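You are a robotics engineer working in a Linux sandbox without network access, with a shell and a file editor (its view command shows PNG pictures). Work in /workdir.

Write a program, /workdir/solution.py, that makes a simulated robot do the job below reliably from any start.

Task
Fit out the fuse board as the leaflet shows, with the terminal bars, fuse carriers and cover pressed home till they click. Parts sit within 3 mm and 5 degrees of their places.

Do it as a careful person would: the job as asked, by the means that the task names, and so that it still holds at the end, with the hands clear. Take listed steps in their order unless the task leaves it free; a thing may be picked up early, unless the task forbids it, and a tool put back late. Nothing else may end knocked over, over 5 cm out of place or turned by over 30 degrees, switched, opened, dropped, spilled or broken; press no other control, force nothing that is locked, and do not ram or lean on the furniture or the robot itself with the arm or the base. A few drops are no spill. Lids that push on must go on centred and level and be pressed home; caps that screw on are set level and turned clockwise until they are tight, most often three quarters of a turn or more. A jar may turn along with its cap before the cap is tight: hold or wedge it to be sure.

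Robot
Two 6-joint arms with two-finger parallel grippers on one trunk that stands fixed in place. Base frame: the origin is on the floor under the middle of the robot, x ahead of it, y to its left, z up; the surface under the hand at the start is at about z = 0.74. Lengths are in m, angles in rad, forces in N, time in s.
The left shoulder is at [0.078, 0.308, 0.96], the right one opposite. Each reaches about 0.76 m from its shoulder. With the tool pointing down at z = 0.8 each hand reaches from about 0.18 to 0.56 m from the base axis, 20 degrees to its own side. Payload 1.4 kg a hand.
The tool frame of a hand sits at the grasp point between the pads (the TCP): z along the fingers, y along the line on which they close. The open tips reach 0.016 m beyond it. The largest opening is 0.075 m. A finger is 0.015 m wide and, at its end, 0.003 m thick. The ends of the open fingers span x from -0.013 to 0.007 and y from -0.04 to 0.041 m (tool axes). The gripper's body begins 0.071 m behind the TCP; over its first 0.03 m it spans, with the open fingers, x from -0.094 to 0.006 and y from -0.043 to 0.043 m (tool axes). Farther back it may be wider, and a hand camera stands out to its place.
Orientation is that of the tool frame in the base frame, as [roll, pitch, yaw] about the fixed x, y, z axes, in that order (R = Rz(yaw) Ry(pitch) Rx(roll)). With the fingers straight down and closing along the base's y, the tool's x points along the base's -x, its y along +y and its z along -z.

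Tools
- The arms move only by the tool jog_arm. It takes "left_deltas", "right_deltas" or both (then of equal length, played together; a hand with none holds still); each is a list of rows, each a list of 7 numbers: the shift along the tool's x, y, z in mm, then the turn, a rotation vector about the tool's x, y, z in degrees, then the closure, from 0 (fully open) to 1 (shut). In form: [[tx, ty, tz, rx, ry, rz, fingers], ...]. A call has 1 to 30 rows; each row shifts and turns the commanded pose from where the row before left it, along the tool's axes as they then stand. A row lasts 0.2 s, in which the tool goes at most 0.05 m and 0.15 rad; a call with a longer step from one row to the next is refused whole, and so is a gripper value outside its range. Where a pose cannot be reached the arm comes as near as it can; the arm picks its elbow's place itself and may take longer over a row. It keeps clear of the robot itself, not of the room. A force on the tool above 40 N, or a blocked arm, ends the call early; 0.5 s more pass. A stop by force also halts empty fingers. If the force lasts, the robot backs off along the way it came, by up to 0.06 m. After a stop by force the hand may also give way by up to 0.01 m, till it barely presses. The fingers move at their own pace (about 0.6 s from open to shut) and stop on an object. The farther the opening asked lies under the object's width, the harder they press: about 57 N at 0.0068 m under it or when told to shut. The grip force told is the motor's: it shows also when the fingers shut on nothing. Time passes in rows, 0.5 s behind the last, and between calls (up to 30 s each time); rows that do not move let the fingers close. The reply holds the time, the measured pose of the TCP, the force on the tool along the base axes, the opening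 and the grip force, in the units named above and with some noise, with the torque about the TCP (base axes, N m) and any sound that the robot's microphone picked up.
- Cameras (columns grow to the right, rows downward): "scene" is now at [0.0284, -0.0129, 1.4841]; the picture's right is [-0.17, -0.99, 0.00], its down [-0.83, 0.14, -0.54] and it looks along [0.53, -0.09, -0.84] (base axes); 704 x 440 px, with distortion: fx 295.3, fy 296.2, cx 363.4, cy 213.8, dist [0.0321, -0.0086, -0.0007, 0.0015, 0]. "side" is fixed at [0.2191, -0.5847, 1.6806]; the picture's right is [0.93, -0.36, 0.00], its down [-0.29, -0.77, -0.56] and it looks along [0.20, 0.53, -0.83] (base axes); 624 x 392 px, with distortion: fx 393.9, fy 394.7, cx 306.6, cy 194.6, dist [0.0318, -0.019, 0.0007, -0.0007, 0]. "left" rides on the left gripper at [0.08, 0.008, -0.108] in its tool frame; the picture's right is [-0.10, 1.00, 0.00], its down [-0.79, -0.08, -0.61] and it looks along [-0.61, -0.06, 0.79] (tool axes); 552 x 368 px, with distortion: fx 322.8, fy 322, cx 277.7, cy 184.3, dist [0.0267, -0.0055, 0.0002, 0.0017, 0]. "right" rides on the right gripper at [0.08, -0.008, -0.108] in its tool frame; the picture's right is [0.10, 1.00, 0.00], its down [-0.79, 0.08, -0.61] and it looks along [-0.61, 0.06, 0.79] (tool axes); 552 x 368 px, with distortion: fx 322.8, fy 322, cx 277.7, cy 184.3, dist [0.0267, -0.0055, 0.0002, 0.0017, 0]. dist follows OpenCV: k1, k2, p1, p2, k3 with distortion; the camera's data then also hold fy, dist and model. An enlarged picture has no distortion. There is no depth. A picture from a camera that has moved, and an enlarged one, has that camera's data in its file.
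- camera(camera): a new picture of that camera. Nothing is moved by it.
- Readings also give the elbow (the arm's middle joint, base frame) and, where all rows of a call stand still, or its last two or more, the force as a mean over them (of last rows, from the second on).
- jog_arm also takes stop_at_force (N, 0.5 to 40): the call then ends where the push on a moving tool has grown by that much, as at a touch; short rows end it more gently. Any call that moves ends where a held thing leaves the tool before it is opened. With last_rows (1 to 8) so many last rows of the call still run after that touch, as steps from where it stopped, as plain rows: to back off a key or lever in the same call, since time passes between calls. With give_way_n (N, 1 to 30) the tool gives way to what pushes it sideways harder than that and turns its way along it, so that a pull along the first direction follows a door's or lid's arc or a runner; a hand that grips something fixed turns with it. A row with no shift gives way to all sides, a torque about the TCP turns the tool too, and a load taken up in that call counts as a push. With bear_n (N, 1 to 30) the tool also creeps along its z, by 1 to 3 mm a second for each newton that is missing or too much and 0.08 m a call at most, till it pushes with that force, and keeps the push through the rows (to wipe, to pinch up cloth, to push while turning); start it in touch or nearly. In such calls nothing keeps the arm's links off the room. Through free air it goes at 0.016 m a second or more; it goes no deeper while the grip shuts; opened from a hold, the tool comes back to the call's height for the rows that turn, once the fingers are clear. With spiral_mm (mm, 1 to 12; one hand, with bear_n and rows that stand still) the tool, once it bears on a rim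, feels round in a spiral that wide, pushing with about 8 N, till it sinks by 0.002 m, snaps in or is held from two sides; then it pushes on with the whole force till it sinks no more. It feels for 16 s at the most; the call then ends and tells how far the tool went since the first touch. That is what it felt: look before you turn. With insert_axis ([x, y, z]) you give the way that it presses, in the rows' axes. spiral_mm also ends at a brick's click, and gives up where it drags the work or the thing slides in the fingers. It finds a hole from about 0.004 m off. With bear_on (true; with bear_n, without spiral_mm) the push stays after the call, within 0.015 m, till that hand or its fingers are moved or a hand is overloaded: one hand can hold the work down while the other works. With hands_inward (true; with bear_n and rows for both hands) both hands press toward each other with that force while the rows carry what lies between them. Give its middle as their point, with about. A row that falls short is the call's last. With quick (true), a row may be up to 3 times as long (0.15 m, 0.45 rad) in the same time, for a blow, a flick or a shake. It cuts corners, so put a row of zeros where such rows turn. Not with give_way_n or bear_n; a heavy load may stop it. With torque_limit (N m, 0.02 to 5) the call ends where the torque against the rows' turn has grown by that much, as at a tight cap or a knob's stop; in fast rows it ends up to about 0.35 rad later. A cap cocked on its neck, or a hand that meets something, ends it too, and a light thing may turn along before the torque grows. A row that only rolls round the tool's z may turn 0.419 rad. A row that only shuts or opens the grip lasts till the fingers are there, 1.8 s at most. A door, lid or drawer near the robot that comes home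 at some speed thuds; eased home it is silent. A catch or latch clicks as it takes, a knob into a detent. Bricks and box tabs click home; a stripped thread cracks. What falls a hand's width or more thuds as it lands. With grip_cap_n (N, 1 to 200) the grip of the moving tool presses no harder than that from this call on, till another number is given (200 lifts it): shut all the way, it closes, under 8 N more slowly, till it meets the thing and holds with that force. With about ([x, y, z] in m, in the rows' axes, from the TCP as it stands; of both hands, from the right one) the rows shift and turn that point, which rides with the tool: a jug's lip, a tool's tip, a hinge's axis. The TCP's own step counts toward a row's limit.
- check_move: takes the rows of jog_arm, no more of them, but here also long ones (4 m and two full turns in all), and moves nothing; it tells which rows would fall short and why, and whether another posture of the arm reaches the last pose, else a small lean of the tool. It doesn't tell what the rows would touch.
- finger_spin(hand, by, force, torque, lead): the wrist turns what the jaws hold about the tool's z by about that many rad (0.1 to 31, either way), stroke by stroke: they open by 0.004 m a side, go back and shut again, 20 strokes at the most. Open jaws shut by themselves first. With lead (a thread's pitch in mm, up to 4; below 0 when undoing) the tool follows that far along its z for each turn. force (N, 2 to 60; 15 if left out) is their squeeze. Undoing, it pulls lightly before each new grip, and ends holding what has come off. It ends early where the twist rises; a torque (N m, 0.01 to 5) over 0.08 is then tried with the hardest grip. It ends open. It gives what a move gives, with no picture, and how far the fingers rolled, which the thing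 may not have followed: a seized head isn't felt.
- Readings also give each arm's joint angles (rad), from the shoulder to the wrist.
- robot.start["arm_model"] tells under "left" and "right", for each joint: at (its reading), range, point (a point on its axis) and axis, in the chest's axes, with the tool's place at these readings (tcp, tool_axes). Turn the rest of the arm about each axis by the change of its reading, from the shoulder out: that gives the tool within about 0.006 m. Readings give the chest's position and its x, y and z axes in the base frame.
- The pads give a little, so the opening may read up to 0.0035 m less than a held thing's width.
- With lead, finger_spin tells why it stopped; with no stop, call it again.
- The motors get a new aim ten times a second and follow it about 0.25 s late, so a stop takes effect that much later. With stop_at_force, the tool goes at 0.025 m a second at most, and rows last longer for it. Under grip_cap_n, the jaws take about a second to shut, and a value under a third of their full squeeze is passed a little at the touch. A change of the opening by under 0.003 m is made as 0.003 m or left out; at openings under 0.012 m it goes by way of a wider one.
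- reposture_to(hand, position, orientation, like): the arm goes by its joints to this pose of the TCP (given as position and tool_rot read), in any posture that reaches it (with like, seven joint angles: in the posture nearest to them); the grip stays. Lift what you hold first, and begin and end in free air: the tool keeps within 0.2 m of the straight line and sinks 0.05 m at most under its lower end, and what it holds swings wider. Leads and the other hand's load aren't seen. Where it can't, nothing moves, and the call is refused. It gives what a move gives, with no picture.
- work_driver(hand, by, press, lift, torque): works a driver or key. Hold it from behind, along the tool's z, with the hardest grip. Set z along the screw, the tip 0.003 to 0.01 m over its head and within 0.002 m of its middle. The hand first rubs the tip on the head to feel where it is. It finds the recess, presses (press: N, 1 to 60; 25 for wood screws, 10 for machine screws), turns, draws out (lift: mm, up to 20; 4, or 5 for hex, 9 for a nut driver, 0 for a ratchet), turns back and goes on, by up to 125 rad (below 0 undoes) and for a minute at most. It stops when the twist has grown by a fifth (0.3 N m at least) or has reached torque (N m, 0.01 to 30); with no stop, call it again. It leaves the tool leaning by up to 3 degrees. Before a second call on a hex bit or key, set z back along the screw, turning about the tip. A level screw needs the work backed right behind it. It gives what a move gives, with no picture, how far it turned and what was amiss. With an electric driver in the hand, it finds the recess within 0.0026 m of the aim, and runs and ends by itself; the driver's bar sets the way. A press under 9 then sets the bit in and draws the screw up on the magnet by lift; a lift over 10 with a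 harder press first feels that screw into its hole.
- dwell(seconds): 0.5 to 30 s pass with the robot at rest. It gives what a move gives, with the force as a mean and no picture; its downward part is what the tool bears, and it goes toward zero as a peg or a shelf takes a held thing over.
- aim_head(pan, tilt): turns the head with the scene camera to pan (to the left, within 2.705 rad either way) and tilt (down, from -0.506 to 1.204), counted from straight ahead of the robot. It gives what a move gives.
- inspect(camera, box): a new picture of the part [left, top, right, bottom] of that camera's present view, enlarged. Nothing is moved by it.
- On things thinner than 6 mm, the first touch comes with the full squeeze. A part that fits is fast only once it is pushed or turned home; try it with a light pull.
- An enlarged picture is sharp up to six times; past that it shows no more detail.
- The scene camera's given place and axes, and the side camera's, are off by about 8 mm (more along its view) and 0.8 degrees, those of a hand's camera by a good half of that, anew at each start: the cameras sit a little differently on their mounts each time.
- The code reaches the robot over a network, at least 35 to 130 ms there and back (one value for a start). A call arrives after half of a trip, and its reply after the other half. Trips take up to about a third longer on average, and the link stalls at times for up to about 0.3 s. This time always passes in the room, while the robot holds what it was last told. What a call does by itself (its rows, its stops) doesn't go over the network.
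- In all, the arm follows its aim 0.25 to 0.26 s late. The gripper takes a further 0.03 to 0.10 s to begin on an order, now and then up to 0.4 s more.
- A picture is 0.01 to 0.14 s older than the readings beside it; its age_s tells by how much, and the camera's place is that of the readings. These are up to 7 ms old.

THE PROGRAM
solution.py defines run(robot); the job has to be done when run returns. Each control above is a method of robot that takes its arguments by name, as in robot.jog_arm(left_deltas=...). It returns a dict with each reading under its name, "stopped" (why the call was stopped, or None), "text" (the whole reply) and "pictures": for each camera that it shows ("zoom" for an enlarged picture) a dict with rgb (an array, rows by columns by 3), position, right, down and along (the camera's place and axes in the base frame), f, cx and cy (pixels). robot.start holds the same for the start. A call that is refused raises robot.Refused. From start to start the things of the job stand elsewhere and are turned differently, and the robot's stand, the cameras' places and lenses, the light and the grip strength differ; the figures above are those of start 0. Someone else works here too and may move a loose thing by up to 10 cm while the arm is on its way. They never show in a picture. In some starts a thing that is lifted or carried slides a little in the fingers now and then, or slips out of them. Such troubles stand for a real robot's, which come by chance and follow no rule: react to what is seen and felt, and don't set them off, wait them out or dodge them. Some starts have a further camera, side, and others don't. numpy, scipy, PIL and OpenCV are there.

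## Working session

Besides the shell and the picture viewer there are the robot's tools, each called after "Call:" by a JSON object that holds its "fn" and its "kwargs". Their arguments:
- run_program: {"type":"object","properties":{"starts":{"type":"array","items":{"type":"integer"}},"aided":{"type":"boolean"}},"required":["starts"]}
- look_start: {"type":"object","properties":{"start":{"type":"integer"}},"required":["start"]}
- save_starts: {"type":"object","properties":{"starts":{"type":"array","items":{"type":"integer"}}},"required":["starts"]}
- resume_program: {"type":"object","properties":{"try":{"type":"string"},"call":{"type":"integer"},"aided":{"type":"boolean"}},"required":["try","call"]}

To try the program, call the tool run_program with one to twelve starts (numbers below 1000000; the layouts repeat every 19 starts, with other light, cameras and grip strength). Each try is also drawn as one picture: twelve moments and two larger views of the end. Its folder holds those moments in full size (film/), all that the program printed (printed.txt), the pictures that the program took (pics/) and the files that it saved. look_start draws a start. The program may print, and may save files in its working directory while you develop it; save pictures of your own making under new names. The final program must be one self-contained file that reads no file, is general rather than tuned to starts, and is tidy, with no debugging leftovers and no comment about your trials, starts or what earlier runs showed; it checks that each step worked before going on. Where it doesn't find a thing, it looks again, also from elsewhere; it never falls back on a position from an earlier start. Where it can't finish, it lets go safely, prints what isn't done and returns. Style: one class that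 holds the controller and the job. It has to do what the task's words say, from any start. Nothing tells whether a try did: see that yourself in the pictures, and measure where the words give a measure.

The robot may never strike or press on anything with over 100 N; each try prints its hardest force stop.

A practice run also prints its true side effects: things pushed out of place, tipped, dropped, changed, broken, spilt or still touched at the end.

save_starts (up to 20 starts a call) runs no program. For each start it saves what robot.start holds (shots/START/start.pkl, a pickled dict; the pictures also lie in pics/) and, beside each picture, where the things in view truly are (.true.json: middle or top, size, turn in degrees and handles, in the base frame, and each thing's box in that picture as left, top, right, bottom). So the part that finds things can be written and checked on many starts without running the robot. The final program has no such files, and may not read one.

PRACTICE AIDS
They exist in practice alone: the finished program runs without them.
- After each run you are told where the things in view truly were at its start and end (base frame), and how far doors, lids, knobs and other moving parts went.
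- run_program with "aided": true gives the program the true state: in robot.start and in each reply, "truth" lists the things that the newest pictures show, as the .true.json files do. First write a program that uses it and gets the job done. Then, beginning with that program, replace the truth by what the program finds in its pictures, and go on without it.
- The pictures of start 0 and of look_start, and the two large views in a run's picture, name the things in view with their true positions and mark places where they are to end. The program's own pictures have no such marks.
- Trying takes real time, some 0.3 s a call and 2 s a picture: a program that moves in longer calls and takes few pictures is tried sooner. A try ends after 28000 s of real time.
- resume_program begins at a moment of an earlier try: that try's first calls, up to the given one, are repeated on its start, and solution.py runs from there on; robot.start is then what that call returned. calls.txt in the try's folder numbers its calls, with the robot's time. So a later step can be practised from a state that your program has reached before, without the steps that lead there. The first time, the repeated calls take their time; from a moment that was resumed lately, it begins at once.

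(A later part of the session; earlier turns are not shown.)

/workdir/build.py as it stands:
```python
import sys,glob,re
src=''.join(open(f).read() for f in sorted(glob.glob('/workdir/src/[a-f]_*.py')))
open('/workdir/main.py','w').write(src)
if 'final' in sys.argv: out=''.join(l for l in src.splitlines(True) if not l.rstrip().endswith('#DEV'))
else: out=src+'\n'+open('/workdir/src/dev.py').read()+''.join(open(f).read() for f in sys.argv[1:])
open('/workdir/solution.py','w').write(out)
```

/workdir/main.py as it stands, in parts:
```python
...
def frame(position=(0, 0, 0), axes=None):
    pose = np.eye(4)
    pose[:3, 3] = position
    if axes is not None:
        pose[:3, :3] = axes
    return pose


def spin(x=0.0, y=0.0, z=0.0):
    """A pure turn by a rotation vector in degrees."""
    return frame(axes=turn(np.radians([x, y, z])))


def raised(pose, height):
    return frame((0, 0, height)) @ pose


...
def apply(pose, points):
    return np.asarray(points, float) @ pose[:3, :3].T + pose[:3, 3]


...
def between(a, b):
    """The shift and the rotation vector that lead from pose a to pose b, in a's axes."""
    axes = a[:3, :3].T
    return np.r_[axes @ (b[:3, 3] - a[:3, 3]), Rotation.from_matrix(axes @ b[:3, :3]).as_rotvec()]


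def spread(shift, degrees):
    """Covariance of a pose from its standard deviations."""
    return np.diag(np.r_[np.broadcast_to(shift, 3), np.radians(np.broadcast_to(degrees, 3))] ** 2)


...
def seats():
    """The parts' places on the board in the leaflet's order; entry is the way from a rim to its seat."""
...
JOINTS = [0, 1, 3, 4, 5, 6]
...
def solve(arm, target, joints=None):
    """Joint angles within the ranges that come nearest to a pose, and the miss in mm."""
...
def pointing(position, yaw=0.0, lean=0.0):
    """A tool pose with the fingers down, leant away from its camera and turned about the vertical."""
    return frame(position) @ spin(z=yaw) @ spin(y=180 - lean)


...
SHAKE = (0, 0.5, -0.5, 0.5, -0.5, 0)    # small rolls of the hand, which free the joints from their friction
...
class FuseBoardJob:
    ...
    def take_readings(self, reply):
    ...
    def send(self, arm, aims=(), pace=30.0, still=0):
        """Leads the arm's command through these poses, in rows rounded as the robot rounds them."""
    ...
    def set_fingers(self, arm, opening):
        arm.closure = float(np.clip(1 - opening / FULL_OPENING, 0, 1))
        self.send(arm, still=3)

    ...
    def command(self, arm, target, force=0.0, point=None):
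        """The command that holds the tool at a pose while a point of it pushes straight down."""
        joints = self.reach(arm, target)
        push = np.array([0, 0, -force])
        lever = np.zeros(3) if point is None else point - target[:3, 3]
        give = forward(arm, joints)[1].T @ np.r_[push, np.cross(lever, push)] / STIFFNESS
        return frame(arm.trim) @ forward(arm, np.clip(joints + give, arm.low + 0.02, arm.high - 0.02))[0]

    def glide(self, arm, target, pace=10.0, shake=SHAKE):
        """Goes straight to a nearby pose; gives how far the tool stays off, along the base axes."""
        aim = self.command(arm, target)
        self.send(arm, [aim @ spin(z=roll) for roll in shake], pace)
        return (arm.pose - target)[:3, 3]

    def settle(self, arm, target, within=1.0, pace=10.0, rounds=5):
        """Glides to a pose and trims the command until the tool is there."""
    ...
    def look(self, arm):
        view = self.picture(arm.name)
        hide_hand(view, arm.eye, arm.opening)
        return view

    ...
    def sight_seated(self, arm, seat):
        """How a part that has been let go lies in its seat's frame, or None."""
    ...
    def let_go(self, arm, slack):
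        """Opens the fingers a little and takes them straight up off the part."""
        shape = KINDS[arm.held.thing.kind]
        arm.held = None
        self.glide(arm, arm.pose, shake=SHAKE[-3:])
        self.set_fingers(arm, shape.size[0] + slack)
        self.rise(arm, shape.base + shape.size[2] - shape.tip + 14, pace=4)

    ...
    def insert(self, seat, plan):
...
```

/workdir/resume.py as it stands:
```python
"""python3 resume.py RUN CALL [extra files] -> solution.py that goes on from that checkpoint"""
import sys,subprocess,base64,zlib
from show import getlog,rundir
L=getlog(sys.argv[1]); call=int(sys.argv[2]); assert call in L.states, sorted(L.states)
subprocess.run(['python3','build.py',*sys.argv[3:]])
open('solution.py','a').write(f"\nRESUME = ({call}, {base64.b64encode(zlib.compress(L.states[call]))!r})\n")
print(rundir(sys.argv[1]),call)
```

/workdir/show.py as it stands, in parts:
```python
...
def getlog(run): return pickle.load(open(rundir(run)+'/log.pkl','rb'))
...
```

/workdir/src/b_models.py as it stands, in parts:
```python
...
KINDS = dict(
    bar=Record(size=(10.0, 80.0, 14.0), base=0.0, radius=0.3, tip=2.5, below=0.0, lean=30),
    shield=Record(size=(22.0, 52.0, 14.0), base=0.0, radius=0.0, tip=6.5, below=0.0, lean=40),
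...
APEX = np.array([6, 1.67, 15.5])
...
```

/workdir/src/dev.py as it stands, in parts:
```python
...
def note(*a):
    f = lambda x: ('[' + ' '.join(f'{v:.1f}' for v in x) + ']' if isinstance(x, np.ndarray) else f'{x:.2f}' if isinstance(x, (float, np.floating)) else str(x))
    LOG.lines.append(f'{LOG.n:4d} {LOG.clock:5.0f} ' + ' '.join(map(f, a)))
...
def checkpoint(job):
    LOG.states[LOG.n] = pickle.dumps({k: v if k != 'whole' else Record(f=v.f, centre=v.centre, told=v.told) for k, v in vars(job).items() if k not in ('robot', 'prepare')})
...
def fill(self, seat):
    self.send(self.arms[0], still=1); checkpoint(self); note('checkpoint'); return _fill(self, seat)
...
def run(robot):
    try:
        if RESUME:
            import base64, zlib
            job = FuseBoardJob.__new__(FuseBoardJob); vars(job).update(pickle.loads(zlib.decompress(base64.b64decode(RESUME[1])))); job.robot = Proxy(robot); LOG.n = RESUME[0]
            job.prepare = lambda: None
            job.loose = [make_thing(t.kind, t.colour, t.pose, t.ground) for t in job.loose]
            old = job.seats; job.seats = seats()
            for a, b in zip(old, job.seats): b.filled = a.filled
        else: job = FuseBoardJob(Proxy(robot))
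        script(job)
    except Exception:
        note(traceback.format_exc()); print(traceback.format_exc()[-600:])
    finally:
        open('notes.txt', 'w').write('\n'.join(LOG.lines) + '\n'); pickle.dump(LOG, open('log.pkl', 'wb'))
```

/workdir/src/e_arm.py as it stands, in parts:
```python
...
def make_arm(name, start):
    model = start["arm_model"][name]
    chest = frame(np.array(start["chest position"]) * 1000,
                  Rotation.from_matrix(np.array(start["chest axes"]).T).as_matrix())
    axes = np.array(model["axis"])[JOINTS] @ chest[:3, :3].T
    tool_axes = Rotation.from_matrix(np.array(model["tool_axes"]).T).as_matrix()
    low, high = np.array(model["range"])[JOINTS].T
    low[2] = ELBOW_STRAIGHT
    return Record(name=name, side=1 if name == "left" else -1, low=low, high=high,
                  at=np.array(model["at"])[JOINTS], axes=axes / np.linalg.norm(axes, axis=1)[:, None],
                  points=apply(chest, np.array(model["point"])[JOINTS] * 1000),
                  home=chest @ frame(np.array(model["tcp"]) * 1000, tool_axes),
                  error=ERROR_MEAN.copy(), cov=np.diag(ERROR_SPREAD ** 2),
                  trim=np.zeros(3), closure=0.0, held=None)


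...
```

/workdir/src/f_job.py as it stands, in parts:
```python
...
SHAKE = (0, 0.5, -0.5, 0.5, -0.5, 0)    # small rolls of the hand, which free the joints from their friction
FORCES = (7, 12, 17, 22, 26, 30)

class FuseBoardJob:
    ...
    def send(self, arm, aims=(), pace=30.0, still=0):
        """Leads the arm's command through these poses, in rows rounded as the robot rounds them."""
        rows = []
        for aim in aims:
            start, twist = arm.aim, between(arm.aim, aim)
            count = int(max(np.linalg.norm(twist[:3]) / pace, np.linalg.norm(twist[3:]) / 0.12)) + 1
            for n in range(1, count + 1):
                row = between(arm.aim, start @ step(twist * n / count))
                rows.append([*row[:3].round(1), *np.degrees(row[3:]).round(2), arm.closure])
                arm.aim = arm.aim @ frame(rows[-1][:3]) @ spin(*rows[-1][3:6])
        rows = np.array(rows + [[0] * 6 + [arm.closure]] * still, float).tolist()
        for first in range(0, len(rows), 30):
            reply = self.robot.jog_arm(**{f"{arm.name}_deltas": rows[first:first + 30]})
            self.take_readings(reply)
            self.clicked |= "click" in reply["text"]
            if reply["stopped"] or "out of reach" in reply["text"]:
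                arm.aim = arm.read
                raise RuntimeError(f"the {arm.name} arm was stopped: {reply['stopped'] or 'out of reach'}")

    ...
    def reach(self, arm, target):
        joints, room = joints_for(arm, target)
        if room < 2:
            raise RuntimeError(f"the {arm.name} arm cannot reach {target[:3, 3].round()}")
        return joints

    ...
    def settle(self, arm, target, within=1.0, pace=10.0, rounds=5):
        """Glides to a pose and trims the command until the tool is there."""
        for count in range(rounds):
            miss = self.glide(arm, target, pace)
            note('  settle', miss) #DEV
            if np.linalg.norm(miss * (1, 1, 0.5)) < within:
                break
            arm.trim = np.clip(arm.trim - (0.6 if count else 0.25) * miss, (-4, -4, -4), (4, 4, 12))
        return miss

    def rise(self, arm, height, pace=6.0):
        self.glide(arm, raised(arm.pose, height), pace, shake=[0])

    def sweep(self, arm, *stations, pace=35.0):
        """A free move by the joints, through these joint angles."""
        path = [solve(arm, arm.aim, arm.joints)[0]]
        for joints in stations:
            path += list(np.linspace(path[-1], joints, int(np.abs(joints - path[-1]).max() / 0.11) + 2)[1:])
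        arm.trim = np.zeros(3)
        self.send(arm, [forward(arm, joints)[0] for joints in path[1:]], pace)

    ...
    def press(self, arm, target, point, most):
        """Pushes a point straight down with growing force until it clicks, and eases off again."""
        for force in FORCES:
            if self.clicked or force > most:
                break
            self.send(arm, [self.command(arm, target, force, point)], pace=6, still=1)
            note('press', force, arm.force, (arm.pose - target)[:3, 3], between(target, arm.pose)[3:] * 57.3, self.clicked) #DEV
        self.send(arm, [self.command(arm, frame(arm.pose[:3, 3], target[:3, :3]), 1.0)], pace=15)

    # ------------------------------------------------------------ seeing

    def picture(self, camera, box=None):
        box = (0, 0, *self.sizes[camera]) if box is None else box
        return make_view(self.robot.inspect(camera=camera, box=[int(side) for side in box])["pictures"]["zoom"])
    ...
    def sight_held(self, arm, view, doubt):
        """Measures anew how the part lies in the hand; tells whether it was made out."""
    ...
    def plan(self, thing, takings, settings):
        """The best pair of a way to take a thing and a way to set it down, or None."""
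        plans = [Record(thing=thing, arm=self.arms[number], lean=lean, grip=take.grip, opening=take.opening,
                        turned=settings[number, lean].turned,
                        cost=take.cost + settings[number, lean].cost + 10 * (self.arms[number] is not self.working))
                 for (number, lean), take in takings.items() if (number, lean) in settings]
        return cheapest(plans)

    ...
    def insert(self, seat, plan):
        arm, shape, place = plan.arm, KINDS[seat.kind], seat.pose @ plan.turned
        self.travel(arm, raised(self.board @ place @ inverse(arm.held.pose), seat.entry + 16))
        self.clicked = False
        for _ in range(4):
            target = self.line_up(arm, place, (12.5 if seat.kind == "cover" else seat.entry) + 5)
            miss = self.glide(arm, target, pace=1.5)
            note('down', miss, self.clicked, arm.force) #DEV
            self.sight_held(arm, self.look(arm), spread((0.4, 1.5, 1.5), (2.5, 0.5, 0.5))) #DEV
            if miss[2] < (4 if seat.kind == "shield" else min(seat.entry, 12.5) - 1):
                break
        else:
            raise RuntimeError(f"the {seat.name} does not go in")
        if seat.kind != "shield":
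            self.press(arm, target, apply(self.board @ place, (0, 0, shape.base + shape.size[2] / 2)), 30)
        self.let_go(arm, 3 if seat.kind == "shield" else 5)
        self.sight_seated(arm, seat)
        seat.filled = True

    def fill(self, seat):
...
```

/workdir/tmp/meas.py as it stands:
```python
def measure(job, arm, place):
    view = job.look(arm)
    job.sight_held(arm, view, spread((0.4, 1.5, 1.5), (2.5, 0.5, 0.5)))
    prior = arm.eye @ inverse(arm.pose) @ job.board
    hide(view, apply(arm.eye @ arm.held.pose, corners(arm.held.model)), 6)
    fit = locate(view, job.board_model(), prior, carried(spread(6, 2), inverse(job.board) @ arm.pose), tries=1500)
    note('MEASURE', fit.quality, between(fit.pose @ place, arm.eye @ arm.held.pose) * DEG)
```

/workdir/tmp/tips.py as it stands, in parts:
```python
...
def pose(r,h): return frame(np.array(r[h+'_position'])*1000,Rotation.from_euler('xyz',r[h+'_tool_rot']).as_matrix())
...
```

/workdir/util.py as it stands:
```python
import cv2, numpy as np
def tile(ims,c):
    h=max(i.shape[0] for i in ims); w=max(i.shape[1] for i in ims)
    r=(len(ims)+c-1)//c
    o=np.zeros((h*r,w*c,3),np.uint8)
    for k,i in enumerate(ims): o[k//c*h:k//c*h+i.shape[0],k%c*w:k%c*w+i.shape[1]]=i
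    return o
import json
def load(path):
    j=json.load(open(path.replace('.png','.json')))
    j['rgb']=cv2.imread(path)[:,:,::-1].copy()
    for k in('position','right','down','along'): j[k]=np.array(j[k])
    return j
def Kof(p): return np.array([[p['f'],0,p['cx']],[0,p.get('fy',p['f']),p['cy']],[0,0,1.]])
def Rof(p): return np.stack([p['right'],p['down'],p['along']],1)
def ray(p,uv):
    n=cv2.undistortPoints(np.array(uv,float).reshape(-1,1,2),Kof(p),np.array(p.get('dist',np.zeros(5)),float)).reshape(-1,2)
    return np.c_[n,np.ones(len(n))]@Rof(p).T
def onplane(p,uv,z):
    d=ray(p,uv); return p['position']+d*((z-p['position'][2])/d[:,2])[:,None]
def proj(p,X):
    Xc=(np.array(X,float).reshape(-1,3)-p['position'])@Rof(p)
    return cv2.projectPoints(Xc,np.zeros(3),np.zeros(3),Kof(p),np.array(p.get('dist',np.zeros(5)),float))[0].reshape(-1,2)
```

```bash
cd /workdir; cat runs/018_start0/notes.txt
```

```text
  80   204 pull -2 [-5.4 0.4 0.3] [-0.2 -0.7 3.7] [-0.1 0.1 -0.1] False
  81   204 held 0.82 0.60 [0.1 -0.0 0.2 -0.3 0.0 0.1]
  81   204 MEASURE 0.82 [-0.8 -0.3 4.0 -0.2 -0.0 0.4]
  82   207 pull -4 [-2.5 0.5 0.8] [4.4 -1.0 6.7] [-1.1 -0.2 0.5] False
  83   207 held 0.81 0.95 [0.0 -0.3 0.2 -0.9 -0.0 0.0]
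  83   207 MEASURE 0.80 [-5.4 0.8 6.4 -0.9 1.1 0.4]
  84   211 pull -7 [-2.9 0.9 -1.0] [11.8 -4.7 21.4] [-2.8 -1.2 1.8] False
  85   211 held 0.78 0.95 [0.1 -0.1 -0.7 -0.9 -0.1 0.1]
  85   211 MEASURE 0.79 [-14.9 4.4 19.1 -0.9 3.0 0.2]
```

```bash
cd /workdir; cat > tmp/s1.py <<'E'
def script(self):
    arm, target, point, place = self.dev
    seat = self.seats[0]
    self.take_readings(self.robot.start); arm.aim = arm.read; arm.trim = np.zeros(3)
    self.let_go(arm, 5)
    self.sight_seated(arm, seat)
    self.set_fingers(arm, 0)
    self.sight_seated(arm, seat)
    tool = self.board @ place @ pointing((0, 0, 0), 90, 25)
    top = apply(self.board @ place, (0, 0, 14))
    tool = frame(top - apply(tool, (6, 0, 15.5))) @ tool
    self.settle(arm, raised(tool, 6))
    self.sight_seated(arm, seat)
    self.glide(arm, tool, pace=2)
    for force in (5, 10, 15, 20, 25):
        aim = self.command(arm, tool, force, top)
        self.send(arm, [aim @ spin(z=r) for r in SHAKE], pace=6, still=2)
        note('push', force, arm.force, (arm.pose - tool)[:3, 3], between(tool, arm.pose)[3:] * 57.3, self.clicked)
        self.look(arm)
    self.glide(arm, raised(tool, 15))
    self.set_fingers(arm, 40)
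    self.sight_seated(arm, seat)
E
python3 resume.py 017 79 tmp/meas.py tmp/s1.py
```

```text
/workdir/runs/017_start0 79
```

Call:
{"fn": "resume_program", "kwargs": {"try": "017_start0", "call": 91}}

```text
start 0: the program ran to its end; ended at 243 s after 26 calls; force stops 0; side effects: none; picture: runs/019_start0/film.png
truly, at the start (base frame, m): green fuse shield middle [0.379, 0.273, 0.747], turned -100.0 degrees; red fuse shield middle [0.566, 0.333, 0.747], turned -104.0 degrees; white fuse shield middle [0.483, 0.4, 0.747], turned -65.0 degrees; blue fuse shield middle [0.379, 0.107, 0.747], turned -64.0 degrees; red fuse shield middle [0.527, 0.279, 0.747], turned -93.0 degrees; yellow fuse shield middle [0.382, 0.206, 0.747], turned -78.0 degrees; white fuse shield middle [0.483, 0.35, 0.747], turned -84.0 degrees; blue fuse shield middle [0.524, 0.22, 0.747], turned -96.0 degrees; green fuse carrier middle [0.429, -0.437, 0.767], turned -77.0 degrees; red fuse carrier middle [0.394, -0.285, 0.767], turned -77.0 degrees; white fuse carrier middle [0.484, -0.318, 0.767], turned -77.0 degrees; blue fuse carrier middle [0.418, -0.387, 0.767], turned -77.0 degrees; red fuse carrier middle [0.507, -0.419, 0.767], turned -77.0 degrees; yellow fuse carrier middle [0.472, -0.267, 0.767], turned -77.0 degrees; white fuse carrier middle [0.406, -0.336, 0.767], turned -77.0 degrees; blue fuse carrier middle [0.496, -0.369, 0.767], turned -77.0 degrees
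truly, at the end (base frame, m): green fuse shield middle [0.379, 0.273, 0.747], turned -100.0 degrees; red fuse shield middle [0.566, 0.333, 0.747], turned -104.0 degrees; white fuse shield middle [0.483, 0.4, 0.747], turned -65.0 degrees; blue fuse shield middle [0.379, 0.107, 0.747], turned -64.0 degrees; red fuse shield middle [0.527, 0.279, 0.747], turned -93.0 degrees; yellow fuse shield middle [0.382, 0.206, 0.747], turned -78.0 degrees; white fuse shield middle [0.483, 0.35, 0.747], turned -84.0 degrees; blue fuse shield middle [0.524, 0.22, 0.747], turned -96.0 degrees; green fuse carrier middle [0.429, -0.437, 0.767], turned -77.0 degrees; red fuse carrier middle [0.394, -0.285, 0.767], turned -77.0 degrees; white fuse carrier middle [0.484, -0.318, 0.767], turned -77.0 degrees; blue fuse carrier middle [0.418, -0.387, 0.767], turned -77.0 degrees; red fuse carrier middle [0.507, -0.419, 0.767], turned -77.0 degrees; yellow fuse carrier middle [0.472, -0.267, 0.767], turned -77.0 degrees; white fuse carrier middle [0.406, -0.336, 0.767], turned -77.0 degrees; blue fuse carrier middle [0.496, -0.369, 0.767], turned -77.0 degrees
```

```bash
cd /workdir; cat runs/019_start0/notes.txt
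```

```text
  83   206 board 0.86 0.86 [0.8 0.5 -0.3 0.0 -0.1 -0.1] [0.1 0.1 0.2 0.1 0.1 0.1]
  83   206 seated 0.81 0.88 [-0.2 0.3 0.6 1.8 -0.7 -0.1]
  85   208 board 0.84 0.83 [0.6 0.3 -0.1 -0.0 0.0 -0.2] [0.1 0.1 0.2 0.1 0.1 0.1]
  85   208 seated 0.82 1.00 [-0.1 0.3 1.5 2.0 -1.0 -0.0]
  86   211   settle [0.7 2.6 -2.8]
  87   212   settle [0.6 3.1 -2.8]
  88   214   settle [0.4 2.1 -2.7]
  89   216   settle [0.4 2.1 -1.7]
  90   218   settle [0.3 2.0 -1.8]
  91   218 board 0.88 0.81 [1.5 0.3 0.2 0.1 0.1 -0.3] [0.1 0.1 0.2 0.1 0.1 0.1]
  91   218 seated 0.77 0.94 [-0.6 0.0 3.4 0.9 -2.0 0.5]
  93   224 TEXT heard: snap
  93   224 push 5 [3.0 0.1 5.7] [0.7 4.1 -2.2] [-0.2 1.6 -0.4] False
  95   227 push 10 [3.9 0.7 11.2] [0.0 4.3 -3.8] [-0.2 1.5 -0.5] False
  97   230 push 15 [2.7 -0.7 15.9] [-1.3 5.0 -5.1] [0.1 1.5 -0.7] False
  99   233 push 20 [-1.3 1.3 20.2] [-2.6 5.5 -7.2] [0.2 1.6 -0.7] False
 101   236 push 25 [0.4 0.2 24.7] [-3.9 6.3 -10.0] [0.8 1.8 -1.0] False
 105   243 board 0.87 0.86 [-0.0 -0.4 0.2 -0.0 -0.1 -0.2] [0.1 0.1 0.2 0.1 0.1 0.1]
 105   243 seated 0.83 0.68 [-0.1 -0.1 1.5 -0.4 -0.1 0.4]
```

```bash
cd /workdir
cat > tmp/jerr.py <<'E'
import sys; sys.path.insert(0,'/workdir')
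from show import *
run,cp,name=sys.argv[1],int(sys.argv[2]),sys.argv[3]
L=getlog(run); S=pickle.loads(L.states[cp]); arm=[a for a in S['arms'] if a.name==name][0]
aim=arm.aim
np.set_printoptions(precision=2,suppress=True,linewidth=200)
prev=None
for n,call,k,r in L.calls:
    if n<=cp or name+'_deltas' not in k: continue
    for row in k[name+'_deltas']: aim=aim@frame(row[:3])@spin(*row[3:6])
    read=frame(np.array(r[name+'_position'])*1000,Rotation.from_euler('xyz',r[name+'_tool_rot']).as_matrix())
    q=solve(arm,read,np.array(r[name+'_joint angles'])[JOINTS])[0]; qc=solve(arm,aim,q)[0]
    if prev is not None: print(n,len(k[name+'_deltas']),'dcmd',np.degrees(qc-prev[0]),'err',np.degrees(q-qc),(read-aim)[:3,3].round(1))
    prev=qc,q
    if r['stopped']: aim=read
E
python3 tmp/jerr.py 017 31 left
```

```text
59 8 dcmd [20.82  8.73 -9.04 -4.22 -3.93 -4.68] err [-0.19 -0.63  0.72  0.25  0.12 -0.03] [-0.5  3.6  1.5]
60 5 dcmd [ -0.02   3.53   7.28 -10.8   -0.01  -0.02] err [ 0.03 -0.18 -0.83  0.66  0.11 -0.02] [ 1.6 -1.6  5.3]
62 7 dcmd [ 0.06  0.87  2.22 -2.95 -0.16 -0.4 ] err [-0.04 -0.19 -0.05  0.04  0.11  0.07] [ 1.  -0.1  1.9]
64 12 dcmd [ 0.11  2.21  0.06 -2.33  0.07  0.17] err [-0.04 -0.36  0.22 -0.08  0.13  0.13] [0.7 0.2 2.2]
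65 6 dcmd [ 0.02  0.03  0.07 -0.11  0.01  0.02] err [ 0.04 -0.21  0.46 -0.39  0.21  0.11] [-0.1  0.4 -0.2]
66 3 dcmd [-0.    0.   -0.01  0.01 -0.   -0.  ] err [ 0.01 -0.24  0.62 -0.51  0.2   0.08] [-0.1  0.8 -0.6]
67 7 dcmd [ 0.02 -2.37 -0.42  2.66  0.2   0.1 ] err [-0.11  0.79  0.86 -0.21 -0.13 -0.12] [ -3.9   5.2 -11.4]
69 2 dcmd [-0.1  -3.29 -3.13  7.85 -0.13 -0.1 ] err [ 0.03  0.44  1.27 -0.6   0.07  0.03] [ -3.7   3.7 -10. ]
70 17 dcmd [-28.99  12.47 -23.96  16.79  -8.17 -30.61] err [ 0.02  0.72 -1.25  1.23  0.62  0.02] [-0.9  2.  -1.7]
71 6 dcmd [ 0.    0.13  1.09 -1.23  0.    0.  ] err [ 0.03  0.37  0.62 -0.01  0.34 -0.07] [-3.2  1.7 -7. ]
72 6 dcmd [ 0.02  0.38 -1.14  0.75  0.01  0.02] err [ 0.    0.05  1.14 -0.32  0.34  0.16] [-3.3  2.  -6.4]
73 6 dcmd [ 0.04  0.93 -2.45  1.5   0.01  0.05] err [-0.05 -0.05  0.42  0.15  0.25  0.09] [-1.7  1.8 -2. ]
75 6 dcmd [-0.06 -0.62  2.31 -1.92  0.   -0.16] err [0.02 0.36 0.12 0.42 0.3  0.08] [-2.8  1.6 -4.6]
77 14 dcmd [ 0.    0.19  2.37 -2.64  0.08  0.13] err [-0.09  0.4  -1.11  1.39  0.18 -0.09] [-1.2  1.9  0.7]
79 1 dcmd [0. 0. 0. 0. 0. 0.] err [-0.09  0.4  -1.11  1.39  0.18 -0.09] [-1.2  1.9  0.7]
81 15 dcmd [0.   2.7  2.1  1.67 1.37 0.17] err [-0.07 -2.87 -0.83 -2.12 -1.05 -0.14] [20.  -8.8 33.2]
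83 15 dcmd [0.01 2.75 1.98 1.73 1.36 0.19] err [ 0.1  -5.26 -3.08 -3.52 -1.67 -0.37] [ 44.4 -20.1  65.2]
85 14 dcmd [-0.01  2.34  1.74  1.49  1.16  0.13] err [ 0.04 -7.52 -4.44 -5.01 -2.91 -0.61] [ 66.4 -30.2  89.6]
87 13 dcmd [0.01 1.99 1.39 1.23 0.98 0.13] err [-0.01 -9.64 -5.   -6.61 -3.97 -0.63] [ 85.2 -38.9 107.5]
89 15 dcmd [ 0. -0.  0. -0.  0.  0.] err [ -0.04 -11.01  -3.76  -8.37  -4.83  -0.89] [ 89.8 -42.7 116.2]
91 2 dcmd [ -0.04 -11.01  -3.76  -8.37  -4.83  -0.89] err [-0.01 -0.06  0.    0.    0.03  0.12] [0.1 0.1 0.5]
```

```bash
cd /workdir; python3 - <<'E'
import sys; sys.path.insert(0,'/workdir')
from show import *
L=getlog('019'); S=pickle.loads(getlog('017').states[79]); arm=S['arms'][0]; name='left'
r=[c for c in getlog('017').calls if c[0]==91][0][3]
def rd(r): return frame(np.array(r[name+'_position'])*1000,Rotation.from_euler('xyz',r[name+'_tool_rot']).as_matrix())
aim=rd([c for c in getlog('017').calls if c[0]==89][0][3])
np.set_printoptions(precision=2,suppress=True,linewidth=200)
prev=None
for n,call,k,r in L.calls:
    for row in k[name+'_deltas']: aim=aim@frame(row[:3])@spin(*row[3:6])
    read=rd(r)
    q=solve(arm,read,np.array(r[name+'_joint angles'])[JOINTS])[0]; qc=solve(arm,aim,q)[0]
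    if prev is not None: print(n,len(k[name+'_deltas']),'dcmd',np.degrees(qc-prev[0]),'err',np.degrees(q-qc),(read-aim)[:3,3].round(1), r['left_ft_force'])
    prev=qc,q
print(np.degrees(q))
E
python3 show.py 019 83,85,91,94,102,105 3 190,30,370,240 2.4 nofit
```

```text
81 3 dcmd [-0.  0. -0.  0. -0. -0.] err [ 0.   -0.21  0.23 -0.29 -0.01  0.24] [ 0.5 -0.3  1.1] [0.6, 0.4, 0.1]
82 7 dcmd [ 0.01 -1.2  -3.6   4.51 -0.02  0.16] err [0.03 1.32 0.03 0.06 0.7  0.29] [ -3.1   2.8 -13.3] [1.6, 0.0, 0.1]
84 3 dcmd [-0.  0. -0.  0. -0. -0.] err [-0.03  1.41 -0.42  0.01  0.71 -0.01] [ -0.8   2.8 -11.7] [-1.1, -0.4, 0.0]
86 6 dcmd [ 2.47  4.35 -8.03  5.36  6.96  1.62] err [-0.18  0.38 -0.23 -0.01  0.34  0.31] [ 0.8  2.6 -2.6] [5.0, -1.4, 1.7]
87 6 dcmd [ 0.07  0.04 -0.24  0.17  0.02  0.07] err [-0.23  1.   -1.37  0.85  0.51  0.17] [ 0.8  3.7 -3.3] [-4.4, 1.7, 1.4]
88 6 dcmd [ 0.2   0.21 -0.77  0.49  0.05  0.21] err [-0.25  0.93 -0.91  0.5   0.75  0.16] [ 0.9  4.7 -4.8] [0.0, 0.6, 1.2]
89 6 dcmd [ 0.13  0.21 -0.78  0.53  0.03  0.13] err [-0.34  0.11  0.89 -0.65  0.87  0.13] [ 1.1  5.9 -5.4] [10.7, -3.0, 0.9]
90 6 dcmd [ 0.03 -0.08 -0.09  0.15  0.01  0.03] err [-0.32  0.42  0.51 -0.49  0.96  0.1 ] [ 1.2  6.  -6.5] [10.5, -3.4, 0.5]
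92 8 dcmd [ 0.09 -0.38  1.8  -1.5   0.01  0.06] err [-0.4   0.47 -0.54  0.44  1.02  0.21] [ 1.7  6.8 -2.3] [11.0, -1.6, 1.6]
93 13 dcmd [0.   1.9  1.56 1.01 0.42 0.15] err [-0.4  -1.29 -1.16 -1.45  1.06 -0.23] [16.5  1.4 18.7] [3.0, 0.1, 5.7]
95 13 dcmd [-0.    1.92  1.54  1.01  0.41  0.14] err [-0.43 -3.55 -1.64 -3.13  0.52 -0.3 ] [31.8 -5.6 42.5] [3.9, 0.7, 11.2]
97 13 dcmd [0.   1.99 1.37 1.1  0.41 0.14] err [-0.48 -5.82 -2.19 -4.54  0.03 -0.4 ] [ 47.5 -12.5  64.9] [2.7, -0.7, 15.9]
99 12 dcmd [0.   1.95 1.47 1.05 0.41 0.15] err [-0.47 -8.09 -2.58 -6.14 -0.34 -0.61] [ 64.3 -20.   85. ] [-1.3, 1.3, 20.2]
101 12 dcmd [0.01 1.93 1.5  1.04 0.41 0.14] err [-0.52 -9.12 -5.34 -6.14 -0.8  -0.66] [ 82.1 -27.6 102.8] [0.4, 0.2, 24.7]
103 22 dcmd [ -0.01  -8.89 -12.44  -1.    -2.06  -0.72] err [-0.4   3.57 -2.68  0.52  1.47 -0.23] [  2.6   8.  -21.1] [-1.7, 1.7, -3.3]
104 3 dcmd [ 0. -0.  0. -0.  0.  0.] err [-0.43  3.58 -2.11  0.17  1.63 -0.25] [  2.2   9.  -23.9] [3.0, -1.4, -0.9]
[ 20.08  74.6   24.65  66.9   71.72 -67.61]Traceback (most recent call last):
  File "/workdir/show.py", line 22, in <module>
    im=cv2.resize(cv2.imread(picfile(run,c)),None,fx=zoom,fy=zoom,interpolation=cv2.INTER_CUBIC)
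                             ~~~~~~~^^^^^^^
  File "/workdir/show.py", line 10, in picfile
    return files[calls.index(call)-len(calls)]
                 ~~~~~~~~~~~^^^^^^
ValueError: 83 is not in list
```

```bash
cd /workdir; cat > tmp/s1.py <<'E'
def script(self):
    arm = self.arms[0]; arm.held = None; arm.closure = 0.47
    self.take_readings(self.robot.start); arm.aim = arm.read; base = arm.read
    def show(tag):
        note(tag, (arm.read - arm.aim)[:3, 3], between(arm.aim, arm.read)[3:] * 57.3, arm.force, (arm.read - base)[:3, 3])
    for n in range(4):
        self.send(arm, [base @ spin(z=r) for r in SHAKE]); show('shake')
    up = frame((-30, 10, 40)) @ base
    self.send(arm, [up], 10); show('up')
    for n in range(4):
        self.send(arm, [up @ spin(z=r) for r in SHAKE]); show('shake')
    self.send(arm, still=20); show('still')
    self.send(arm, [up @ spin(z=r) for r in (0.5, -0.5) * 14 + (0,)]); show('long shake')
    self.send(arm, [up @ spin(z=r) for r in (0.5, -0.5) * 14 + (0,)]); show('long shake')
    for d in (-10, -10, 10, 10):
        up = raised(up, d)
        self.send(arm, [up], 10); show(f'step {d}')
        for n in range(3):
            self.send(arm, [up @ spin(z=r) for r in (0.5, 0)]); show('  2 rows')
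E
python3 resume.py 017 79 tmp/meas.py tmp/s1.py; tail -3 runs/019_start0/calls.txt
```

```text
/workdir/runs/017_start0 79
115 241.3 s jog_arm
116 243.1 s jog_arm
117 243.1 s inspect
```

Call:
{"fn": "resume_program", "kwargs": {"try": "019_start0", "call": 116}}

```text
start 0: the program ran to its end; ended at 292 s after 28 calls; force stops 0; side effects: none; picture: runs/020_start0/film.png
truly, at the start (base frame, m): green fuse shield middle [0.379, 0.273, 0.747], turned -100.0 degrees; red fuse shield middle [0.566, 0.333, 0.747], turned -104.0 degrees; white fuse shield middle [0.483, 0.4, 0.747], turned -65.0 degrees; blue fuse shield middle [0.379, 0.107, 0.747], turned -64.0 degrees; red fuse shield middle [0.527, 0.279, 0.747], turned -93.0 degrees; yellow fuse shield middle [0.382, 0.206, 0.747], turned -78.0 degrees; white fuse shield middle [0.483, 0.35, 0.747], turned -84.0 degrees; blue fuse shield middle [0.524, 0.22, 0.747], turned -96.0 degrees; green fuse carrier middle [0.429, -0.437, 0.767], turned -77.0 degrees; red fuse carrier middle [0.394, -0.285, 0.767], turned -77.0 degrees; white fuse carrier middle [0.484, -0.318, 0.767], turned -77.0 degrees; blue fuse carrier middle [0.418, -0.387, 0.767], turned -77.0 degrees; red fuse carrier middle [0.507, -0.419, 0.767], turned -77.0 degrees; yellow fuse carrier middle [0.472, -0.267, 0.767], turned -77.0 degrees; white fuse carrier middle [0.406, -0.336, 0.767], turned -77.0 degrees; blue fuse carrier middle [0.496, -0.369, 0.767], turned -77.0 degrees
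truly, at the end (base frame, m): green fuse shield middle [0.379, 0.273, 0.747], turned -100.0 degrees; red fuse shield middle [0.566, 0.333, 0.747], turned -104.0 degrees; white fuse shield middle [0.483, 0.4, 0.747], turned -65.0 degrees; blue fuse shield middle [0.379, 0.107, 0.747], turned -64.0 degrees; red fuse shield middle [0.527, 0.279, 0.747], turned -93.0 degrees; yellow fuse shield middle [0.382, 0.206, 0.747], turned -78.0 degrees; white fuse shield middle [0.483, 0.35, 0.747], turned -84.0 degrees; blue fuse shield middle [0.524, 0.22, 0.747], turned -96.0 degrees; green fuse carrier middle [0.429, -0.437, 0.767], turned -77.0 degrees; red fuse carrier middle [0.394, -0.285, 0.767], turned -77.0 degrees; white fuse carrier middle [0.484, -0.318, 0.767], turned -77.0 degrees; blue fuse carrier middle [0.418, -0.387, 0.767], turned -77.0 degrees; red fuse carrier middle [0.507, -0.419, 0.767], turned -77.0 degrees; yellow fuse carrier middle [0.472, -0.267, 0.767], turned -77.0 degrees; white fuse carrier middle [0.406, -0.336, 0.767], turned -77.0 degrees; blue fuse carrier middle [0.496, -0.369, 0.767], turned -77.0 degrees
```

```bash
cd /workdir; cat runs/020_start0/notes.txt
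```

```text
  80   245 shake [-5.9 -4.1 13.7] [0.5 -0.8 -0.5] [5.4 -3.3 -0.6] [-5.9 -4.1 13.7]
  81   247 shake [-8.0 -4.3 9.0] [1.0 -0.6 -0.3] [-0.9 0.5 -1.1] [-8.0 -4.3 9.0]
  82   248 shake [-5.1 -6.0 16.4] [0.3 -1.0 -0.0] [4.3 -2.3 0.3] [-5.1 -6.0 16.4]
  83   250 shake [-5.1 -6.0 15.7] [0.3 -1.0 -0.0] [-3.0 0.5 0.2] [-5.1 -6.0 15.7]
  84   252 up [-5.3 -3.8 11.0] [0.8 -0.8 -0.3] [11.4 -4.0 0.5] [-35.3 6.2 51.0]
  85   254 shake [-6.1 -4.9 11.4] [0.9 -0.7 -0.2] [-1.3 -0.1 -0.5] [-36.1 5.1 51.4]
  86   256 shake [-5.3 -5.0 13.1] [0.6 -0.8 -0.2] [3.5 -0.9 0.5] [-35.3 5.0 53.1]
  87   257 shake [-6.2 -3.8 13.1] [0.8 -0.8 -0.2] [7.3 -3.1 0.3] [-36.2 6.2 53.1]
  88   259 shake [-4.8 -5.8 15.4] [0.6 -0.8 0.0] [-9.2 4.0 -1.8] [-34.8 4.2 55.4]
  89   264 still [-4.5 -5.3 15.7] [0.4 -0.8 0.0] [-0.5 0.5 -0.2] [-34.5 4.7 55.7]
  90   270 long shake [-5.6 -5.3 13.6] [0.6 -0.9 -0.1] [3.0 -1.4 0.3] [-35.6 4.7 53.6]
  91   276 long shake [-5.0 -5.6 15.9] [0.4 -1.0 -0.0] [4.0 -0.5 0.2] [-35.0 4.4 55.9]
  92   277 step -10 [-4.8 -5.5 17.0] [0.4 -1.0 -0.1] [-2.6 1.2 0.1] [-34.8 4.5 47.0]
  93   278   2 rows [-4.3 -5.7 17.2] [0.3 -1.0 0.1] [0.3 -0.2 0.2] [-34.3 4.3 47.2]
  94   279   2 rows [-4.7 -5.4 14.9] [0.4 -1.0 0.1] [1.5 -0.5 1.0] [-34.7 4.6 44.9]
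  95   280   2 rows [-5.5 -5.1 13.3] [0.5 -0.9 0.2] [10.4 -3.2 -0.4] [-35.5 4.9 43.3]
  96   281 step -10 [-5.9 -4.9 15.7] [0.5 -0.9 0.2] [3.1 -1.0 0.2] [-35.9 5.0 35.7]
  97   282   2 rows [-5.9 -4.9 15.7] [0.5 -0.9 0.2] [0.4 0.3 0.4] [-35.9 5.0 35.7]
  98   283   2 rows [-5.9 -4.9 15.7] [0.5 -0.9 0.2] [0.4 1.5 1.3] [-35.9 5.0 35.7]
  99   284   2 rows [-5.6 -4.9 15.8] [0.5 -0.9 0.2] [0.8 0.0 0.6] [-35.6 5.0 35.8]
 100   285 step 10 [-6.1 -4.5 12.8] [0.7 -0.9 0.1] [-3.5 0.5 -1.7] [-36.1 5.5 42.8]
 101   286   2 rows [-4.7 -5.0 15.5] [0.4 -1.1 0.1] [1.5 0.1 0.2] [-34.7 5.0 45.5]
 102   287   2 rows [-5.2 -5.4 15.2] [0.4 -0.9 0.2] [1.8 -0.2 0.7] [-35.2 4.6 45.2]
 103   288   2 rows [-5.1 -4.8 15.4] [0.5 -0.9 0.1] [-2.3 0.4 -0.3] [-35.1 5.2 45.4]
 104   289 step 10 [-6.2 -5.4 12.6] [0.8 -0.8 0.1] [4.9 -1.0 0.7] [-36.2 4.6 52.6]
 105   290   2 rows [-6.2 -5.1 12.5] [0.7 -0.8 0.0] [0.7 -0.4 -0.2] [-36.2 4.9 52.5]
 106   291   2 rows [-6.3 -5.6 12.6] [0.7 -0.8 0.0] [0.5 0.2 -0.7] [-36.3 4.4 52.6]
 107   292   2 rows [-6.2 -5.2 13.1] [0.7 -0.8 0.0] [-2.2 1.1 0.0] [-36.2 4.8 53.1]
```

```bash
cd /workdir
python3 - <<'E'
import re
p='/workdir/src/f_job.py'; s=open(p).read()
def rep(a,b,c=1):
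    global s
    assert a in s,a
    s=s.replace(a,b,c)
rep('''            self.clicked |= "click" in reply["text"]
            if reply["stopped"] or "out of reach" in reply["text"]:
                arm.aim = arm.read
''','''            self.clicked |= any(sound in str(reply.get("heard")) for sound in ("snap", "click"))
            if reply["stopped"] or "out of reach" in reply["text"]:
                arm.aim, arm.adrift = arm.read, True
''')
rep('''            if np.linalg.norm(miss * (1, 1, 0.5)) < within:
                break
            arm.trim = np.clip(arm.trim - (0.6 if count else 0.25) * miss, (-4, -4, -4), (4, 4, 12))
''','''            if np.linalg.norm(miss[:2]) < within and abs(miss[2]) < 2 + within:
                break
            arm.trim = np.clip(arm.trim - (0.4 if count else 0.15) * miss, (-4, -4, -4), (4, 4, 12))
''')
rep('''    def rise(self, arm, height, pace=6.0):
        self.glide(arm, raised(arm.pose, height), pace, shake=[0])
''','''    def rise(self, arm, height, pace=6.0):
        """Goes straight up into free air, where a command that a stop has changed is known again."""
        target = raised(arm.pose, height)
        for _ in range(4):
            if self.glide(arm, target, pace, SHAKE[-3:])[2] > -4 and not arm.adrift:
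                break
            if arm.adrift:
                self.send(arm, [arm.aim @ spin(z=roll) for roll in 2 * SHAKE])
                arm.aim, arm.adrift, arm.trim = arm.read, False, np.zeros(3)
''')
rep('''        for force in FORCES:
            if self.clicked or force > most:
                break
            self.send(arm, [self.command(arm, target, force, point)], pace=6, still=1)
            note('press', force, arm.force, (arm.pose - target)[:3, 3], between(target, arm.pose)[3:] * 57.3, self.clicked) #DEV
        self.send(arm, [self.command(arm, frame(arm.pose[:3, 3], target[:3, :3]), 1.0)], pace=15)
''','''        try:
            for force in FORCES:
                if self.clicked or force > most:
                    break
                aim = self.command(arm, target, force, point)
                self.send(arm, [aim @ spin(z=roll) for roll in SHAKE[-3:]], pace=8)
                note('press', force, arm.force, (arm.pose - target)[:3, 3], between(target, arm.pose)[3:] * 57.3, self.clicked) #DEV
        except RuntimeError:
            return
        self.glide(arm, target, pace=15)
''')
rep("FORCES = (7, 12, 17, 22, 26, 30)","FORCES = (4, 8, 12, 16, 20, 24, 28, 32)")
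rep('''            self.sight_held(arm, self.look(arm), spread((0.4, 1.5, 1.5), (2.5, 0.5, 0.5))) #DEV
''','')
rep('''        if seat.kind != "shield":
            self.press(arm, target, apply(self.board @ place, (0, 0, shape.base + shape.size[2] / 2)), 30)
        self.let_go(arm, 3 if seat.kind == "shield" else 5)
        self.sight_seated(arm, seat)
        seat.filled = True
''','''        point = apply(self.board @ place, (0, 0, shape.base + shape.size[2] / 2))
        self.press(arm, target, point, 4 if seat.kind == "shield" else 20)
        self.look(arm) #DEV
        self.let_go(arm, 3 if seat.kind == "shield" else 5)
        self.sight_seated(arm, seat)
        if seat.kind != "shield" and not self.clicked:
            self.set_fingers(arm, 0)
            top = apply(self.board @ place, (0, 0, shape.base + shape.size[2]))
            tool = frame(top - apply(target, (np.clip(plan.lean, -6, 6), 0, APEX[2]))) @ target
            self.settle(arm, raised(tool, 10), 1.5)
            self.glide(arm, tool, pace=3)
            self.press(arm, tool, top, 32)
            self.rise(arm, 20)
        seat.filled = True
''')
open(p,'w').write(s)
p='/workdir/src/e_arm.py'; s=open(p).read()
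rep("trim=np.zeros(3), closure=0.0, held=None)","trim=np.zeros(3), adrift=False, closure=0.0, held=None)")
open(p,'w').write(s)
p='/workdir/src/b_models.py'; s=open(p).read()
rep("radius=0.3, tip=2.5,","radius=0.3, tip=4.5,")
open(p,'w').write(s)
p='/workdir/src/dev.py'; s=open(p).read()
rep("            job.prepare = lambda: None\n","            job.prepare = lambda: None\n            for arm in job.arms: vars(arm).setdefault('adrift', False)\n")
open(p,'w').write(s)
E
cat > tmp/s1.py <<'E'
def script(job):
    for n in (0, 1, 2, 3, 10, 11): job.fill(job.seats[n])
    job.send(job.arms[0], still=1); checkpoint(job); note('checkpoint')
E
python3 resume.py 015 30 tmp/s1.py
```

```text
/workdir/runs/015_start0 30
```

Call:
{"fn": "resume_program", "kwargs": {"try": "015_start0", "call": 30}}

```text
start 0: the program ran to its end; ended at 653 s after 294 calls; force stops 0; side effects: none; picture: runs/021_start0/film.png
truly, at the start (base frame, m): green fuse shield middle [0.379, 0.273, 0.747], turned -100.0 degrees; red fuse shield middle [0.566, 0.333, 0.747], turned -104.0 degrees; white fuse shield middle [0.483, 0.4, 0.747], turned -65.0 degrees; blue fuse shield middle [0.379, 0.107, 0.747], turned -64.0 degrees; red fuse shield middle [0.527, 0.279, 0.747], turned -93.0 degrees; yellow fuse shield middle [0.382, 0.206, 0.747], turned -78.0 degrees; white fuse shield middle [0.483, 0.35, 0.747], turned -84.0 degrees; blue fuse shield middle [0.524, 0.22, 0.747], turned -96.0 degrees; green fuse carrier middle [0.429, -0.437, 0.767], turned -77.0 degrees; red fuse carrier middle [0.394, -0.285, 0.767], turned -77.0 degrees; white fuse carrier middle [0.484, -0.318, 0.767], turned -77.0 degrees; blue fuse carrier middle [0.418, -0.387, 0.767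], turned -77.0 degrees; red fuse carrier middle [0.507, -0.419, 0.767], turned -77.0 degrees; yellow fuse carrier middle [0.472, -0.267, 0.767], turned -77.0 degrees; white fuse carrier middle [0.406, -0.336, 0.767], turned -77.0 degrees; blue fuse carrier middle [0.496, -0.369, 0.767], turned -77.0 degrees
truly, at the end (base frame, m): green fuse shield middle [0.528, 0.128, 0.789], turned -90.0 degrees; red fuse shield middle [0.566, 0.333, 0.747], turned -104.0 degrees; white fuse shield middle [0.483, 0.4, 0.747], turned -65.0 degrees; blue fuse shield middle [0.379, 0.107, 0.747], turned -64.0 degrees; red fuse shield middle [0.528, 0.1, 0.788], turned -90.0 degrees; yellow fuse shield middle [0.382, 0.206, 0.747], turned -78.0 degrees; white fuse shield middle [0.483, 0.35, 0.747], turned -84.0 degrees; blue fuse shield middle [0.524, 0.22, 0.747], turned -96.0 degrees; green fuse carrier middle [0.528, 0.13, 0.799], turned -90.0 degrees; red fuse carrier middle [0.528, 0.101, 0.797], turned -90.0 degrees; white fuse carrier middle [0.483, -0.318, 0.767], turned -77.0 degrees; blue fuse carrier middle [0.417, -0.387, 0.767], turned -77.0 degrees; red fuse carrier middle [0.507, -0.419, 0.767], turned -77.0 degrees; yellow fuse carrier middle [0.472, -0.267, 0.767], turned -77.0 degrees; white fuse carrier middle [0.405, -0.336, 0.767], turned -77.0 degrees; blue fuse carrier middle [0.495, -0.369, 0.767], turned -77.0 degrees
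```

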